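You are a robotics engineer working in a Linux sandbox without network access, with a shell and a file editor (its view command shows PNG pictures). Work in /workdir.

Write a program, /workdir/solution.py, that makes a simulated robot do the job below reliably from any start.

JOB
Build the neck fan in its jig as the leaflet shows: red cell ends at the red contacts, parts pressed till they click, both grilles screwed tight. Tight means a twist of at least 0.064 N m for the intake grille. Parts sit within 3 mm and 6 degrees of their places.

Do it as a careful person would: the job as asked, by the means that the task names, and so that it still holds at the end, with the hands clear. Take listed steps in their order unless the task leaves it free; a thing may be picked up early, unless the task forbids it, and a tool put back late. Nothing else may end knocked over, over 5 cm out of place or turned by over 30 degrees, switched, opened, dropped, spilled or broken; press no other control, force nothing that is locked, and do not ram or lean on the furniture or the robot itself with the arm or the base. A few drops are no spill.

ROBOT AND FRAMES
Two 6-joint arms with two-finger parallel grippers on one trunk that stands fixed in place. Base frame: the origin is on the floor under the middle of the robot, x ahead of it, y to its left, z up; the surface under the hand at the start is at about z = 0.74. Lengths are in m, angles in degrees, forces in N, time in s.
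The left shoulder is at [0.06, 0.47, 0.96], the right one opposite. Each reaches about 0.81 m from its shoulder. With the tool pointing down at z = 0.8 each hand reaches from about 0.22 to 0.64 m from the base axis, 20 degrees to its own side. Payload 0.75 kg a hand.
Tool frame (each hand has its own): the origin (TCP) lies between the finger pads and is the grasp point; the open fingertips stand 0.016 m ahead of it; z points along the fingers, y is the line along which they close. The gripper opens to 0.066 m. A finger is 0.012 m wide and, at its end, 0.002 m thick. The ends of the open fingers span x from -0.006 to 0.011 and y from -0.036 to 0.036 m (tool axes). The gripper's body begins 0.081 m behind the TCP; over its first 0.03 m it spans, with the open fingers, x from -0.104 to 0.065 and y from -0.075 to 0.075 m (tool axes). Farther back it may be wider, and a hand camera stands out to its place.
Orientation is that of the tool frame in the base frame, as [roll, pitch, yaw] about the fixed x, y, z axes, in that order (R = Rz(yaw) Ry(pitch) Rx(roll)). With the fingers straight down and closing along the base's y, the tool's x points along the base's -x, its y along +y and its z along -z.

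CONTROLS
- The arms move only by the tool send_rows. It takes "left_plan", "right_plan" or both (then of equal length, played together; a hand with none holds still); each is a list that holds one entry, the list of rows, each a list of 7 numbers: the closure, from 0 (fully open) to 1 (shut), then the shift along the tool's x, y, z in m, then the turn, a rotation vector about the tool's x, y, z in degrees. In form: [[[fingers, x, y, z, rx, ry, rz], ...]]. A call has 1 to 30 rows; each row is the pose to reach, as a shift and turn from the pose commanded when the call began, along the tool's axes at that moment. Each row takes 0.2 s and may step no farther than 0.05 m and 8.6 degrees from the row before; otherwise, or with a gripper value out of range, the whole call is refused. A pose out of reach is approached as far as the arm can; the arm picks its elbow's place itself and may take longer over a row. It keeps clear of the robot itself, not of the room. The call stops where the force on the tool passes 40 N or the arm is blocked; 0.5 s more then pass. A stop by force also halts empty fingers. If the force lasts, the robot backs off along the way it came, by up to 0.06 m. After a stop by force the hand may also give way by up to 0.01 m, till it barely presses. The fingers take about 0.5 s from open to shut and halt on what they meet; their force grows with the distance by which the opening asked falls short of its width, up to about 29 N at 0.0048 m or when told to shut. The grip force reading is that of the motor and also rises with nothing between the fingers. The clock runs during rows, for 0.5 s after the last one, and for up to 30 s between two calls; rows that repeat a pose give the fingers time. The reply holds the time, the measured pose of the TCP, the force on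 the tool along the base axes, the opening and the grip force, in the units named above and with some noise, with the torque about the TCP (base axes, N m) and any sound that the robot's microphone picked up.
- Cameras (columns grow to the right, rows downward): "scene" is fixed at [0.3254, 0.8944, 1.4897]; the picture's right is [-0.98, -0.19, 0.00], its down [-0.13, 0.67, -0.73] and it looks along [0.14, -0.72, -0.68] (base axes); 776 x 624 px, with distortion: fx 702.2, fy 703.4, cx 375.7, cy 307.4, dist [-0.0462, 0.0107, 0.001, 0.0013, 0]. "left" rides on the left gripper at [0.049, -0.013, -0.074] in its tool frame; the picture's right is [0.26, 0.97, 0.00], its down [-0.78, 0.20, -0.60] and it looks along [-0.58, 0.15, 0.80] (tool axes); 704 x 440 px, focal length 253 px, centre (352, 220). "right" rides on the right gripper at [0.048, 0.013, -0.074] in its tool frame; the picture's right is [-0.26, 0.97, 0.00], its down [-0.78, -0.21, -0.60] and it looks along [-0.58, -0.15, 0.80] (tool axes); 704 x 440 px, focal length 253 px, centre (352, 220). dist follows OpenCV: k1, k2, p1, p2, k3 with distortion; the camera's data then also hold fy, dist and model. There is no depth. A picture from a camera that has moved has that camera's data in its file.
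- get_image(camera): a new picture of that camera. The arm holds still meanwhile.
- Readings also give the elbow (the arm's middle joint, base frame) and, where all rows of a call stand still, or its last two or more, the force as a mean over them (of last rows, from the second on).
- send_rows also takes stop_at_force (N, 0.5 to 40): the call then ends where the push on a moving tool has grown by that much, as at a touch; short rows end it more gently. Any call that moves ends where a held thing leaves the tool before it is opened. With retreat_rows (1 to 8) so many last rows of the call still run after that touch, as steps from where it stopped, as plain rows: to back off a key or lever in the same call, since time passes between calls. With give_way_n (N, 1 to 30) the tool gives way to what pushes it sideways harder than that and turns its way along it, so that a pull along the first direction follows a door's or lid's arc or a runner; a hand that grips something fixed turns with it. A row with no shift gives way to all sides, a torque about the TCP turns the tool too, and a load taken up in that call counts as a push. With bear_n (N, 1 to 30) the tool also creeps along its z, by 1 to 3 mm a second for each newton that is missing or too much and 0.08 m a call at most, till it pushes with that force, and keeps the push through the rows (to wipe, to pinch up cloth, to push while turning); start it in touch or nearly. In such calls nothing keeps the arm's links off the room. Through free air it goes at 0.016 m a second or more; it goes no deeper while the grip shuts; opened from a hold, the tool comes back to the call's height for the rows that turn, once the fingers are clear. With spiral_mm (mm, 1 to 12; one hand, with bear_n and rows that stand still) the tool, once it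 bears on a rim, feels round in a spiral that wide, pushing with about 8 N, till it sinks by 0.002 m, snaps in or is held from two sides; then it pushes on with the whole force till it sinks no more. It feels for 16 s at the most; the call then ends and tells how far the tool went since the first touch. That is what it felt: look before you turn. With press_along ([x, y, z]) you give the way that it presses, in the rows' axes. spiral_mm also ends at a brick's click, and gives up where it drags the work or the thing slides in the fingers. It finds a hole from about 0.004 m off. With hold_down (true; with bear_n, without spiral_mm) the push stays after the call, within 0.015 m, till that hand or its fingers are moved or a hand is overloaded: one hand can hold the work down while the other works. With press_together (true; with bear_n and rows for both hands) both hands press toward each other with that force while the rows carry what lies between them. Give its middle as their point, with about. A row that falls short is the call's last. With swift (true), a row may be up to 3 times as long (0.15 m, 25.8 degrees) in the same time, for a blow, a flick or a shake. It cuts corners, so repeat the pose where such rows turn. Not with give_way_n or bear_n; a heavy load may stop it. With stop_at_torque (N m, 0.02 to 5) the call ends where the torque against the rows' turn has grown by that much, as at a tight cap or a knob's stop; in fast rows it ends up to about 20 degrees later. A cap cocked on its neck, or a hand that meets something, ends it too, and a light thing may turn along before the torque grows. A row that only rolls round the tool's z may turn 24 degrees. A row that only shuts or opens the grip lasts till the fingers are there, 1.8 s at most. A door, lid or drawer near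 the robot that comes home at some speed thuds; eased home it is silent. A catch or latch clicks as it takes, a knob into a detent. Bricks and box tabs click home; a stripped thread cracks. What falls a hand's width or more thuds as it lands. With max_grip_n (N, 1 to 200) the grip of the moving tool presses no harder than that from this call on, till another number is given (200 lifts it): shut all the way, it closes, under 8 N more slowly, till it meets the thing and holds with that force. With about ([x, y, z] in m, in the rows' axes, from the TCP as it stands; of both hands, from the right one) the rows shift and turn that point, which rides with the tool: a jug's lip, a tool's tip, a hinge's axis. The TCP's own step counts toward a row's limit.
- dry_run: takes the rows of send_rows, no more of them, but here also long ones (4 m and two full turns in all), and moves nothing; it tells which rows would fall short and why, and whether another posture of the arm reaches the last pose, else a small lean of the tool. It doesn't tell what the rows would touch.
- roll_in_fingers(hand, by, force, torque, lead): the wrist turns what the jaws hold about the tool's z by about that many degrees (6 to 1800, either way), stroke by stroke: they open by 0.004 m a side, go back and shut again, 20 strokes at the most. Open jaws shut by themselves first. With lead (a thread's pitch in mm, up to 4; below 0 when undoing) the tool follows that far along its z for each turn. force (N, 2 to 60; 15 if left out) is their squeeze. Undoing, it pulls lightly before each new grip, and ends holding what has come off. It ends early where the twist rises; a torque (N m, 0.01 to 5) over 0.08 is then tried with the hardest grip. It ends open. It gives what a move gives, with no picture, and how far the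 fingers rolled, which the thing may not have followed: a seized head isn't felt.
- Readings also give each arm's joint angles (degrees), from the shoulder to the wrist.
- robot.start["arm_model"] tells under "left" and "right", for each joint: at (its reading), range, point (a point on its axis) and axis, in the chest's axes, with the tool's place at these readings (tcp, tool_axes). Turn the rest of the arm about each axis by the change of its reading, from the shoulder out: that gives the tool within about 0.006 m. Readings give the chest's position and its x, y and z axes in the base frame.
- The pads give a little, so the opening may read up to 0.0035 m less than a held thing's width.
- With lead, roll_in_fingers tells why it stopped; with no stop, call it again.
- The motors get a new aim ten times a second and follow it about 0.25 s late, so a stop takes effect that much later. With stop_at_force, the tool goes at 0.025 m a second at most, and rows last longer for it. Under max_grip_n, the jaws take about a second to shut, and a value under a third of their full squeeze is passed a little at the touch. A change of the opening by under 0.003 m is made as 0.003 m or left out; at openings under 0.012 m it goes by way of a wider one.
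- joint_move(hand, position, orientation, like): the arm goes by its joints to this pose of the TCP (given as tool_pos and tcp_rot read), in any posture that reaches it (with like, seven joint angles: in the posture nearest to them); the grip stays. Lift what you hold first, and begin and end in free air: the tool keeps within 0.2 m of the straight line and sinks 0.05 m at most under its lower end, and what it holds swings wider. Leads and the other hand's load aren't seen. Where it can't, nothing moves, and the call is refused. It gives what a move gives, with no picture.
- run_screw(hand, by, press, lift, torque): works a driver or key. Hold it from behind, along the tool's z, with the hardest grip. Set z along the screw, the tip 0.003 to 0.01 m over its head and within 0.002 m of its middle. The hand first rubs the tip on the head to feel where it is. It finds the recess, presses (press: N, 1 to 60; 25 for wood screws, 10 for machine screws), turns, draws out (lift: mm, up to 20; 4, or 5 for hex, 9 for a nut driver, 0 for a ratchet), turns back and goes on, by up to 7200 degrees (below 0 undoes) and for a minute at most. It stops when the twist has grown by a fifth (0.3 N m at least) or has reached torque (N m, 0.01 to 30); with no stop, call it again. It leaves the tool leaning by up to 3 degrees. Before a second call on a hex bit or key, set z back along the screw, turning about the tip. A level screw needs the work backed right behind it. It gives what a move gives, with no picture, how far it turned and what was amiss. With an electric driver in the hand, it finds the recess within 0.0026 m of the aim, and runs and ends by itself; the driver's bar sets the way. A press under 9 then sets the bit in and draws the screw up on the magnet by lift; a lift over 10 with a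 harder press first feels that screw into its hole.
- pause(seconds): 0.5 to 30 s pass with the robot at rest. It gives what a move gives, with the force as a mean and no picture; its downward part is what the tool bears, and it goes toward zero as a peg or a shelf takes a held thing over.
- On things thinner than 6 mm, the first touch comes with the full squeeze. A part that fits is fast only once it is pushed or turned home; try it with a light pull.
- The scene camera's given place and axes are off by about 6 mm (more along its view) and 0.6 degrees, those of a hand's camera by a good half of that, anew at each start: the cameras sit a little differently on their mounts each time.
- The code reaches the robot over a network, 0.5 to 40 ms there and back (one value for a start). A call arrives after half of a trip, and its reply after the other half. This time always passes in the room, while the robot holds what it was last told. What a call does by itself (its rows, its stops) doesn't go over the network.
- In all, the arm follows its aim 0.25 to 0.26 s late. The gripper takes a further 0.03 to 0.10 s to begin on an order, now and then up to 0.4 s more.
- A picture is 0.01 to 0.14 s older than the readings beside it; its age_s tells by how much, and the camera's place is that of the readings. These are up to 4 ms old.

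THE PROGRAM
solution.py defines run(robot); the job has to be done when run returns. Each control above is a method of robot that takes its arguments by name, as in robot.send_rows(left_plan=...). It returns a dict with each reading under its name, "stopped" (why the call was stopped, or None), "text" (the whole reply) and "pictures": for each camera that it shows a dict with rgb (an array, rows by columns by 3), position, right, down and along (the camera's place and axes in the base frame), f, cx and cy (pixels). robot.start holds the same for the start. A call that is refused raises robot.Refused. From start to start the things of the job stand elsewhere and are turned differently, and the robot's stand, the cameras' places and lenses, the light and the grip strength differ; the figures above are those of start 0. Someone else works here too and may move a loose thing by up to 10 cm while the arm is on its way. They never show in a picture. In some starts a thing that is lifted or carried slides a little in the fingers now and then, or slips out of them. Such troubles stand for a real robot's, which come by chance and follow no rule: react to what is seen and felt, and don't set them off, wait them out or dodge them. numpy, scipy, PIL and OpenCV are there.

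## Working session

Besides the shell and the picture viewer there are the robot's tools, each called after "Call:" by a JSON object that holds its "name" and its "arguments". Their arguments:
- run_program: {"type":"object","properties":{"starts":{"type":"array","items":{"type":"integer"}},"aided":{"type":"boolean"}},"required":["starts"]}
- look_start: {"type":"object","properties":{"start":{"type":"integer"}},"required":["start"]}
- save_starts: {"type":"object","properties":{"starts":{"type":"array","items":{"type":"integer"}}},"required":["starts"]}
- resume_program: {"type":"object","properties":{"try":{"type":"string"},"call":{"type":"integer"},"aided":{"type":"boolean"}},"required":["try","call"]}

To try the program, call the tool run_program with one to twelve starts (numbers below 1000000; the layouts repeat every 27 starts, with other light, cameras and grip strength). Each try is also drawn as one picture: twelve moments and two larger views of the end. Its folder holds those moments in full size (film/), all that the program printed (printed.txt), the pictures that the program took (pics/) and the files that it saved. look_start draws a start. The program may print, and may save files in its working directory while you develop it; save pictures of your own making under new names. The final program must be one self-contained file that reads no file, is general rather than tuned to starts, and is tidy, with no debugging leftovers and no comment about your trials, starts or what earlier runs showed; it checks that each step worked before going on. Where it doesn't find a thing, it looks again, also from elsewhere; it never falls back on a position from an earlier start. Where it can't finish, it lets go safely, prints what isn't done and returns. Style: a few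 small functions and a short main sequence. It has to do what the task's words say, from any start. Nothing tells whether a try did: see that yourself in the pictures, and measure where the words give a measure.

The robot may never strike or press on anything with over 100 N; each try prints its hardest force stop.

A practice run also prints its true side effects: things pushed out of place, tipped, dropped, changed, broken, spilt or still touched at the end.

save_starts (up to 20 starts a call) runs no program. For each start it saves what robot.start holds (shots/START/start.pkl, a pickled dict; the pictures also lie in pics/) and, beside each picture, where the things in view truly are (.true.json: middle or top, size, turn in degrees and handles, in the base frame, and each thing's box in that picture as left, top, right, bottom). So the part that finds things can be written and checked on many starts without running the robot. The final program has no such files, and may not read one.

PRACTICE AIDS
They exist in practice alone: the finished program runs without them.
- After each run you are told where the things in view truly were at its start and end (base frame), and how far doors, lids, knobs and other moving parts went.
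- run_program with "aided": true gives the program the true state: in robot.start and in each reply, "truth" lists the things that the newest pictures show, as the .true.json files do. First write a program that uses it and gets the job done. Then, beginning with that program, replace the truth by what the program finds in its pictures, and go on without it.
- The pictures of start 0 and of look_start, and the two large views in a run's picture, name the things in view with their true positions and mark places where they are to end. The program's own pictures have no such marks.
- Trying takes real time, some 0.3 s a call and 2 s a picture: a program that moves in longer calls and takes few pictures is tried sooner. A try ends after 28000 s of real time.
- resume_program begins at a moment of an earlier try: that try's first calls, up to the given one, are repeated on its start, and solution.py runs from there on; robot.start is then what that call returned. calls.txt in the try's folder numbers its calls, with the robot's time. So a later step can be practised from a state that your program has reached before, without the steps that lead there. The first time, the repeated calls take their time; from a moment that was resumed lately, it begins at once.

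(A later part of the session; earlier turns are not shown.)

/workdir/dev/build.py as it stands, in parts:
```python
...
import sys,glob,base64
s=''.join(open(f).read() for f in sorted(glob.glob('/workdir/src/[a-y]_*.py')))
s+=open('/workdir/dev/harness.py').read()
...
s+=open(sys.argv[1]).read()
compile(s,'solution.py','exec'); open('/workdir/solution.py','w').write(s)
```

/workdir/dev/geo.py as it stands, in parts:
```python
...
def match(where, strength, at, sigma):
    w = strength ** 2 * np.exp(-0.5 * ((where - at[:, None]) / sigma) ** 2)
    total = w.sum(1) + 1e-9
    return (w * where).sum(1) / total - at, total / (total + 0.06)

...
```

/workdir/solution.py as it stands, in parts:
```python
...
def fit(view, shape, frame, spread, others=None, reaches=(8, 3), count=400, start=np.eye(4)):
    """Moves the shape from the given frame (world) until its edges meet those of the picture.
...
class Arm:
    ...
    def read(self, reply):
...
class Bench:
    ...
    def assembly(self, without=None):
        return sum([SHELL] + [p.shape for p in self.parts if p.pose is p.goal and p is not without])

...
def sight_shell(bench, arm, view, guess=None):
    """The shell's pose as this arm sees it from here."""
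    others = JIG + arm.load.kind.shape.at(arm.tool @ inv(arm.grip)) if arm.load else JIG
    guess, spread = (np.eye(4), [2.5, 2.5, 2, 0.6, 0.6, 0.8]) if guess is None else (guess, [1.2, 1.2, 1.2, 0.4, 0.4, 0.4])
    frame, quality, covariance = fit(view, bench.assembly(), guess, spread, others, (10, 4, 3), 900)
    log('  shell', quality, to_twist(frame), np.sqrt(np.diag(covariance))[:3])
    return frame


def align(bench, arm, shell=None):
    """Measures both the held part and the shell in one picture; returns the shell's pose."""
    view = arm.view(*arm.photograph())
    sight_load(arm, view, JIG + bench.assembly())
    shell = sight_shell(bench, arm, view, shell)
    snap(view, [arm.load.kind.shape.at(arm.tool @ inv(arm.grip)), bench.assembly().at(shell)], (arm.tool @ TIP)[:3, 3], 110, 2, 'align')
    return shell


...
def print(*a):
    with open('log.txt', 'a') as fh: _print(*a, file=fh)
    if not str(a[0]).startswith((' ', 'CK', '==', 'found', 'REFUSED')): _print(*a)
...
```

```bash
cd /workdir; cut -c1-280 runs/047_start138/log.txt | tail -32
```

```text
   lower 19 0.4/10.8/0 0.7/5.2/0 1.9/0.8/-0 0.4/0.4/0 drag 1.5
  load 0.83 [ 0.02  0.86 -0.43  0.07  0.5  -0.01] wide 0.83 [ 0.    0.86 -0.44  0.08  0.51 -0.  ] 52.7
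  shell 0.65 [ 0.09  0.57 -0.07 -0.12 -0.1   0.  ] [0.48 0.81 0.67]
    snap 3
   lower 13.5 1.0/5.4/0 0.8/2.5/1 1.2/-0.3/-1 0.7/-0.2/-1 0.8/-0.4/-2 0.6/-2.4/-2 drag 1.3
   lower -5 0.6/16.1/-2 0.3/15.6/-0 0.9/14.9/0 1.7/12.6/1 1.6/10.9/0 1.1/8.7/0 1.3/8.3/3 1.5/8.3/6 drag 2.6
  touch [1.38 0.63 3.26] [0.2 0.7 8.4]
    [ 900 heard: pop, snap ]
  spiral [-0.67 -1.58 -0.62] [-2.3 -0.9  0.7]
    [ 918 STOPPED stopped in row 2 (right hand): the force on the tool passed its limit at 40 N (the readings are from after the stop); the commanded pose is now the measured one ]
  press 0.2/0.0/1/0 0.2/-0.1/6/5 0.3/0.0/3/5 0.4/0.0/5/6 0.5/0.0/4/7 0.7/-0.2/9/10 0.9/-0.3/11/12 1.0/-0.3/2/14 1.0/-0.5/9/15 1.0/-0.9/5/18 1.1/-0.9/9/19 1.2/-0.8/5/20 1.3/-0.9/17/22 1.3/-1.0/20/27 1.3/-1.1/14/28 1.5/-1.3/23/27 1.6/-1.9/16/27 2.3/-4.6/4/-4 False
  ease [-2.9 -3.3 -1.6] [-2.3 -2.3 -1.5] [-0.02  0.01 -0.01]
  shell 0.51 [-3.27 -0.46 -0.73 -0.32 -0.64 -0.95] [0.3  0.27 0.41]
  lies 0.8 [ 2.92 -1.13 -0.27  0.06  0.19  1.06]
    snap 4
  ease [-2.3 -2.3 -1.5] [-2.5 -2.1 -1. ] [0. 0. 0.]
  shell 0.86 [-0.97 -0.29 -0.13  0.17  0.02 -0.29] [0.13 0.16 0.25]
   lower 8 0.9/8.2/0 0.2/8.3/2 1.0/4.8/1 2.4/-0.9/0 0.4/-0.5/1 drag 1.0
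   lower -6 0.4/13.5/1 0.7/12.4/1 1.6/9.2/0 0.6/6.2/0 0.6/6.1/4 1.9/6.0/6 drag 1.4
  on button cover 55 0 18.3 right 16.0 [1.51 1.21 0.02]
    [ 956 STOPPED stopped in row 2 (right hand): the force on the tool passed its limit at 40 N (the readings are from after the stop); the commanded pose is now the measured one ]
  press 1.5/-0.0/0/9 1.5/-0.0/5/10 1.5/-0.0/3/11 1.4/-0.0/2/13 1.5/-0.0/3/16 1.4/-0.0/2/16 1.4/-0.1/1/19 1.4/-0.1/10/22 1.5/-0.1/2/23 1.5/-0.2/16/26 1.5/-0.1/6/28 1.5/-0.2/19/32 1.5/-0.2/7/33 0.8/0.3/3/-1 1.3/0.0/4/5 0.7/0.2/2/3 0.3/-0.0/3/5 0.3/-0.0/3/8 False
  ease [-2.2 -1.5  4.4] [-1.9 -2.5  3.3] [-0.36 -0.42  0.08]
  shell 0.74 [ 0.57 -1.26 -0.38 -0.41 -0.2  -0.18] [0.13 0.24 0.38]
   lower 8 1.0/9.6/0 0.3/8.0/-0 1.7/2.1/-0 0.5/1.5/0 1.4/1.9/-1 0.5/1.1/1 0.6/1.0/-0 0.4/0.3/-0 drag 1.2
   lower -6 0.4/14.3/-0 0.6/11.9/0 0.3/8.5/0 0.5/5.6/1 1.4/5.8/4 2.9/6.2/4 2.6/6.1/5 drag 1.3
  on switch board 0 0 25.6 right 32.0 [2.23 1.26 0.11]
    [ 990 heard: snap ]
  press 1.0/-1.3/5/9 1.1/-1.4/4/11 1.7/-1.3/5/12 2.9/-2.3/2/15 True
  ease [-8.3 -6.3  5.5] [2.  0.5 4.4] [-0.08 -0.02 -0.01]
undone ['grille', 'grille', 'pad', 'button']
wall 287 cpu 4
```

```bash
cd /workdir; cat > dev/final.py <<'E'
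"""Writes solution.py without the development lines, and lists unused names."""
import ast, glob, re, sys
s = ''.join(open(f).read() for f in sorted(glob.glob('/workdir/src/[a-y]_*.py')))
s = ''.join(l for l in s.splitlines(True) if not re.match(r'\s*(log|snap|checkpoint)\(', l) and not l.rstrip().endswith('#dev'))
for a, b in [("""    frame, quality, covariance = fit(view, bench.assembly(), guess, spread, others, (10, 4, 3), 900)
    return frame
""", """    return fit(view, bench.assembly(), guess, spread, others, (10, 4, 3), 900)[0]
"""), ("""    shell = sight_shell(bench, arm, view, shell)
    return shell
""", """    return sight_shell(bench, arm, view, shell)
""")]:
    assert s.count(a) == 1, a
    s = s.replace(a, b)
tree = ast.parse(s)
names = [n for n in ast.walk(tree) if isinstance(n, ast.Name)]
loaded = {n.id for n in names if isinstance(n.ctx, ast.Load)} | {n.attr for n in ast.walk(tree) if isinstance(n, ast.Attribute) and isinstance(n.ctx, ast.Load)}
for f in ast.walk(tree):
    if isinstance(f, ast.FunctionDef):
        N = [n for n in ast.walk(f) if isinstance(n, ast.Name)]
        un = ({n.id for n in N if isinstance(n.ctx, ast.Store)} | {a.arg for a in f.args.args}) - {n.id for n in N if isinstance(n.ctx, ast.Load)} - {'_', 'self'}
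        if un: print('unused in', f.name, un)
        if f.name not in loaded and not f.name.startswith('__') and f.name != 'run': print('never called', f.name)
    if isinstance(f, ast.Attribute) and isinstance(f.ctx, ast.Store) and f.attr not in loaded: print('attribute never read', f.attr)
print('unused globals', {n.id for st in tree.body if isinstance(st, ast.Assign) for t in st.targets for n in ast.walk(t) if isinstance(n, ast.Name)} - loaded)
import builtins
defined = {n.id for n in names if isinstance(n.ctx, ast.Store)} | {n.name for n in ast.walk(tree) if isinstance(n, (ast.FunctionDef, ast.ClassDef, ast.ExceptHandler))} | {n.arg for n in ast.walk(tree) if isinstance(n, ast.arg)} | {n.asname or n.name for n in ast.walk(tree) if isinstance(n, ast.alias)} | set(dir(builtins))
print('undefined', {n.id for n in names} - defined)
print(len(s.splitlines()), 'lines; longest', sorted((len(l), k + 1) for k, l in enumerate(s.splitlines()))[-12:])
open('/workdir/solution.py', 'w').write(s)
E
python dev/final.py; python -c "import solution"; sed -n '/picking up and setting down/,$p' solution.py
```

```text
unused in __radd__ {'zero'}
unused globals set()
undefined set()
1488 lines; longest [(132, 287), (132, 471), (132, 619), (134, 267), (134, 1081), (135, 302), (138, 559), (138, 971), (139, 284), (141, 1342), (144, 295), (170, 283)]
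# ---------------------------------------------------------------- picking up and setting down

def lower(arm, T, height=0, tolerance=1.0):
    """Comes down to this height above a pose, or till it touches, and returns the height reached.

    It never corrects upward, as the shoulder has wide play when it reverses.
    """
    for above in (28, 16, 10) if height > 0 else ():
        if arm.miss(T)[2] > height + above + 4 and arm.pressure < TOUCH:
            arm.step(shift(z=height + above) @ T)
    for _ in range(30):
        *aside, above = arm.miss(shift(z=height) @ T)
        if arm.pressure > TOUCH or (above < 0.8 and norm(aside) < tolerance):
            break
        arm.creep(T, np.clip(0.7 * above, 0, 3) if norm(aside) < tolerance + 0.35 * above else 0)
        if "robot's body" in arm.reply['text']:
            raise Trouble('the hand would meet the trunk')
    return arm.miss(T)[2]


def rise(arm, height=HOVER):
    start = arm.tool
    for above in (6, 14, height):
        arm.step(shift(z=above) @ start)


def sight_part(bench, arm, part, doubt):
    """Measures a loose part again from close by."""
    view, ground = arm.view(*arm.photograph()), shift(*part.pose[:2, 3])
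    shape, others = part.shape.at(inv(ground)), JIG + bench.assembly(without=part)
    spread = [doubt, doubt, min(part.kind.radius / 20, 1.5), 0.5, 0.5, 6 if part.kind.period or lean(part.pose) > 20 else 0.1]
    frame, quality, _ = fit(view, shape, ground, spread, others, (3 * doubt, 4, 3))
    if quality * likeness(view, shape.at(frame), others) < 0.25:
        part.decoys.append(part.pose @ part.kind.middle)
        part.lose()
        raise Trouble('it is not where it was')
    part.pose = frame @ inv(ground) @ part.pose


def pick(bench, part, leg):
    arm, grip, relief = leg.arm, inv(part.pose) @ leg.source @ leg.grip, Relief(bench.scene(without=part))
    openings = [min(leg.width + PLAY * k, 66) for k in (2, 1)]
    opening = min(openings, key=lambda opening: np.round(strain(arm, part.pose @ grip[None], opening, relief)))
    arm.open_to(opening)
    bench.travel(arm, arm.joints(shift(z=HOVER) @ part.pose @ grip))
    sight_part(bench, arm, part, 5)
    lower(arm, part.pose @ grip, 7 + part.shape.faces[..., 2].max() - (part.pose @ grip @ TIP)[2, 3], 3)
    sight_part(bench, arm, part, 2)
    tool = part.pose @ grip
    part.lose()
    if lower(arm, tool, 0.5) > 3.5:
        raise Trouble('the fingers met something on the way down')
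    arm.open_to(0)
    if not max(leg.width - 4.5, 0.5) < arm.opening < 1.15 * leg.width + 2:
        raise Trouble('the fingers did not get it')
    arm.take(part, tool @ inv(leg.grip))
    rise(arm)


def sight_load(arm, view, others):
    """Measures how the part sits in the fingers, where it may have slid or swivelled."""
    pinch, shape = arm.tool @ TIP, arm.load.kind.shape.at(inv(arm.pinched @ TIP))
    last = inv(TIP) @ inv(arm.grip) @ arm.pinched @ TIP
    frame, quality, _ = fit(view, shape, pinch, [1, 0.5, 0.7, 1, 2, 2], others, (8, 4, 3), start=last)
    slid, better, _ = max((fit(view, shape, pinch @ slide, [2, 0.6, 1.5, 2, 8, 4], others, (8, 4, 3)) for slide in SLIDES),
                          key=lambda result: result[1])
    arm.grip = arm.pinched @ TIP @ inv(slid if better > quality + 0.08 else frame) @ arm.tool
    if better > quality + 0.08:
        arm.pinched = arm.grip


def let_go(arm):
    opening, arm.load = arm.opening + SLACK + 1, None
    arm.ease()
    arm.open_to(opening)
    rise(arm)


def set_down(bench, arm, target):
    part = arm.load
    bench.travel(arm, arm.joints(shift(z=HOVER) @ target @ arm.grip))
    sight_load(arm, arm.view(*arm.photograph()), JIG)
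    lower(arm, target @ arm.grip, 6, 3)
    if lower(arm, target @ arm.grip, -8, 3) > 7:
        raise Trouble('the spot for it is taken')
    pose = arm.tool @ inv(arm.grip)
    part.pose = pose if pose[2, 2] < 0.7 else level(pose) @ part.kind.rests[-1]
    let_go(arm)


def free_hand(bench, arm):
    """Gets a hand clear of the work; what it holds goes to a free spot on the table."""
    if arm.load:
        arm.ease()
        rise(arm)
        kind, relief = arm.load.kind, Relief(bench.scene())
        spots = np.concatenate(bench.spots(kind, 360, relief)[:, None] @ [kind.rests[-1], kind.on_table(arm.tool @ inv(arm.grip))])
        costs = strain(arm, spots @ arm.grip, arm.opening + SLACK, relief) + 3 * (1 - spots[:, 2, 2])
        if not np.isfinite(costs).any():
            raise Trouble('there is no spot to put it down')
        arm.failures.append(spots[costs.argmin()] @ arm.grip)
        set_down(bench, arm, spots[costs.argmin()])
    elif (arm.tool @ TIP)[2, 3] < HOVER:
        let_go(arm)


# ---------------------------------------------------------------- putting together

def sight_shell(bench, arm, view, guess=None):
    """The shell's pose as this arm sees it from here."""
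    others = JIG + arm.load.kind.shape.at(arm.tool @ inv(arm.grip)) if arm.load else JIG
    guess, spread = (np.eye(4), [2.5, 2.5, 2, 0.6, 0.6, 0.8]) if guess is None else (guess, [1.2, 1.2, 1.2, 0.4, 0.4, 0.4])
    return fit(view, bench.assembly(), guess, spread, others, (10, 4, 3), 900)[0]


def align(bench, arm, shell=None):
    """Measures both the held part and the shell in one picture; returns the shell's pose."""
    view = arm.view(*arm.photograph())
    sight_load(arm, view, JIG + bench.assembly())
    return sight_shell(bench, arm, view, shell)


def feel_in(bench, arm, pose, force):
    """Feels round for the fit for as long as that gains depth; returns the height that is left."""
    for _ in range(3):
        height = arm.miss(pose)[2]
        if height < 1.5 or bench.clicked:
            break
        arm.spiral(force)
        if arm.miss(pose)[2] > height - 4:
            break
    return arm.miss(pose)[2]


def set_in(bench, arm, target):
    """Guides the held part down into its place; returns the shell's pose."""
    fitting = FITTINGS[arm.load.name]
    bench.travel(arm, arm.joints(shift(z=HOVER) @ target @ arm.grip))
    for force in (9, 11, 13):
        shell = align(bench, arm)
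        for gate in fitting.gates:
            lower(arm, shell @ target @ arm.grip, gate + 7, 3)
            shell = align(bench, arm, shell)
            lower(arm, shell @ target @ arm.grip, gate + 1.5, 0.7)
        lower(arm, shell @ target @ arm.grip, -5, 3)
        if feel_in(bench, arm, shell @ target @ arm.grip, force) < fitting.give or bench.clicked:
            return shell
        arm.ease()
        rise(arm)
    raise Trouble('it does not go in')


def press(bench, arm):
    """Presses harder and harder, till there is a click or the fingers slide."""
    start = arm.tool
    for _ in range(18):
        if not bench.clicked and arm.pressure < PUSH and arm.miss(start)[2] > -7:
            arm.push(3)
    return bench.clicked


def press_on(bench, part, x, y, z, opening):
    """Presses with the fingertips on a point of a part that lies in its place, if a hand can get there."""
    poses = part.goal @ np.array([hold(x, y, z + 1, yaw, tilt) for yaw in range(0, 360, 15) for tilt in TILTS])
    costs = np.array([strain(arm, poses, opening, Relief(bench.scene(without=part))) for arm in bench.arms])
    if costs.min() == np.inf:
        return
    side, best = np.unravel_index(costs.argmin(), costs.shape)
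    arm, pose = bench.arms[side], poses[best]
    bench.travel(arm, arm.joints(shift(z=HOVER) @ pose))
    shell = sight_shell(bench, arm, arm.view(*arm.photograph()))
    arm.open_to(opening)
    lower(arm, shell @ pose, 8)
    if lower(arm, shell @ pose, -6, 2) < 7:
        press(bench, arm)
    arm.ease()
    rise(arm)


def press_home(bench, part):
    """Presses a part till it clicks. If something was heard to pop out, the parts around it are pressed as well."""
    around = sorted((other for other in bench.parts if other.fitted and bench.sounds['pop']), key=lambda other: apart(other.goal, part.goal))
    for each in [part, *around]:
        for top in FITTINGS[each.name].tops:
            if not bench.clicked:
                press_on(bench, each, *top)
    return bench.clicked


def lies_in_place(bench, arm, part):
    view = arm.view(*arm.photograph())
    shell = sight_shell(bench, arm, view)
    frame, quality, _ = fit(view, part.kind.shape, shell @ part.goal, [3, 3, 2, 2, 2, 3], bench.assembly().at(shell), (12, 4, 3))
    return quality > 0.4 and np.all(np.abs(to_twist(inv(shell @ part.goal) @ frame)) < [3, 3, 5.5, 6, 6, 6])


def snap_in(bench, part, arm, pose):
    """Presses the held part till it clicks, with the fingertips if it slides in the grip."""
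    if not press(bench, arm) and arm.miss(pose)[2] > -2:
        arm.ease()
        arm.spiral(9)
        press(bench, arm)
    if not bench.clicked:
        arm.ease()
        if not lies_in_place(bench, arm, part):
            raise Trouble('it missed its place')
    part.pose = part.goal
    let_go(arm)
    if not press_home(bench, part):
        raise Trouble('it does not click')


def free_turn(arm, poses, relief):
    """How far each of these tool poses, 10 degrees apart clockwise, can be turned on."""
    cost = strain(arm, poses, 66, relief)
    free = np.tile(cost < max(6, cost.min() + 4), 2)
    return np.array([10 * (np.cumprod(free[k:k + 18]).sum() - 1) for k in range(36)])


def best_stroke(bench, part, relief):
    """The arm, the tool's pose and the angle for the handiest stroke round the grille."""
    strokes = []
    for arm, (grip, _) in itertools.product(bench.arms, part.kind.holds):
        poses = part.goal @ CLOCKWISE @ grip
        angles = free_turn(arm, poses, relief)
        merit = angles - 2 * lean(poses) - 3 * np.minimum(strain(arm, poses, 66, relief), 12)
        strokes.append((merit.max(), arm, poses[merit.argmax()], angles[merit.argmax()]))
    return max(strokes, key=lambda stroke: stroke[0])[1:]


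def stroke(arm, axis, angle):
    """Turns the grille while bearing on it; returns how far, and whether it came to a stop and then bore a firm twist."""
    start = arm.tool
    arm.wind(axis, max(angle, 5), stop_at_torque=0.1, **arm.bearing(3))
    turned, stopped = abs(to_twist(arm.tool @ inv(start))[5]), bool(arm.reply['stopped'])
    for _ in range(10):
        if stopped and arm.moment[2] < FIRM:
            arm.wind(axis, 2)
    return turned, stopped and arm.moment[2] >= FIRM


def screw(bench, part, arm, shell):
    """Turns the held grille down its thread, stroke by stroke. A stop before the thread's end has to be met twice."""
    relief, axis = Relief(bench.scene(without=part)), part.goal[:3, 3]
    angle = free_turn(arm, shift(*axis) @ CLOCKWISE @ shift(*-axis) @ arm.tool, relief)[0]
    turner, start, span = best_stroke(bench, part, relief)
    arm.load, part.pose, left = None, shift(z=1.5) @ part.goal, THREAD
    for _ in range(1800 // max(span, 40)):
        turned, firm = stroke(arm, apply(shell, axis), angle)
        arm.open_to(66)
        rise(arm, 25)
        if firm and turned > left:
            return
        arm, angle, left = turner, span, 0 if firm else left - turned
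        arm.open_to(66)
        bench.travel(arm, arm.joints(shift(z=35) @ start))
        shell = sight_shell(bench, arm, arm.view(*arm.photograph()))
        lower(arm, shell @ start, 1.5)
        arm.open_to(0)
    raise Trouble('it does not get tight')


def mount(bench, part, leg):
    shell = set_in(bench, leg.arm, leg.target)
    if part.name == 'grille':
        screw(bench, part, leg.arm, shell)
    else:
        snap_in(bench, part, leg.arm, shell @ leg.target @ leg.arm.grip)
    part.pose, part.fitted = part.goal, True


# ---------------------------------------------------------------- the job

def advance(bench, part):
    """Takes a part one leg farther: to a handier spot, or into its place. A pose that fails is shunned afterward."""
    for arm in bench.arms:
        free_hand(bench, arm)
    if part.pose is None:
        relocate(bench, part)
    leg = bench.route(part)
    try:
        pick(bench, part, leg)
        mount(bench, part, leg) if leg.final else set_down(bench, leg.arm, leg.target)
    except Trouble:
        leg.arm.failures.append(min((T @ leg.grip for T in (leg.source, leg.target)), key=lambda T: apart(T, leg.arm.tool)))
        if not (leg.final and bench.clicked):
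            raise
        part.pose, part.fitted, leg.arm.load = part.goal, True, None


def install(bench, part):
    for arm in bench.arms:
        arm.failures = []
    for _ in range(LEGS):
        try:
            advance(bench, part)
        except Trouble as trouble:
            print(f'{part.name}: {trouble}')
        if part.fitted:
            return
        if part.searches > 3:
            break
    raise Trouble(f'the {part.name} could not be fitted')


def withdraw(bench):
    """Lets go of whatever the hands hold, and takes them out of the way."""
    for arm in bench.arms:
        for _ in range(3):
            try:
                free_hand(bench, arm)
                bench.travel_alone(arm, PARKED)
                break
            except Trouble as trouble:
                print(f'{arm.side} hand: {trouble}')


def run(robot):
    bench = Bench(robot)
    try:
        get_bearings(bench)
        for part in bench.parts:
            install(bench, part)
    except Trouble as trouble:
        print(f'Stopped: {trouble}.')
    withdraw(bench)
    undone = [part.name for part in bench.parts if not part.fitted]
    print('Not done: ' + ', '.join(undone) if undone else 'The neck fan is built.')
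```

```bash
cd /workdir && wc -l solution.py && awk 'length>130 {print FILENAME": "FNR": "length}' solution.py && ls
```

```text
1488 solution.py
solution.py: 245: 131
solution.py: 267: 134
solution.py: 283: 170
solution.py: 284: 139
solution.py: 287: 132
solution.py: 295: 144
solution.py: 302: 135
solution.py: 471: 132
solution.py: 559: 138
solution.py: 619: 132
solution.py: 971: 138
solution.py: 1081: 134
solution.py: 1119: 131
solution.py: 1257: 131
solution.py: 1342: 141
dev
pics
runs
shots
solution.py
src
start0
tab.py
v
```

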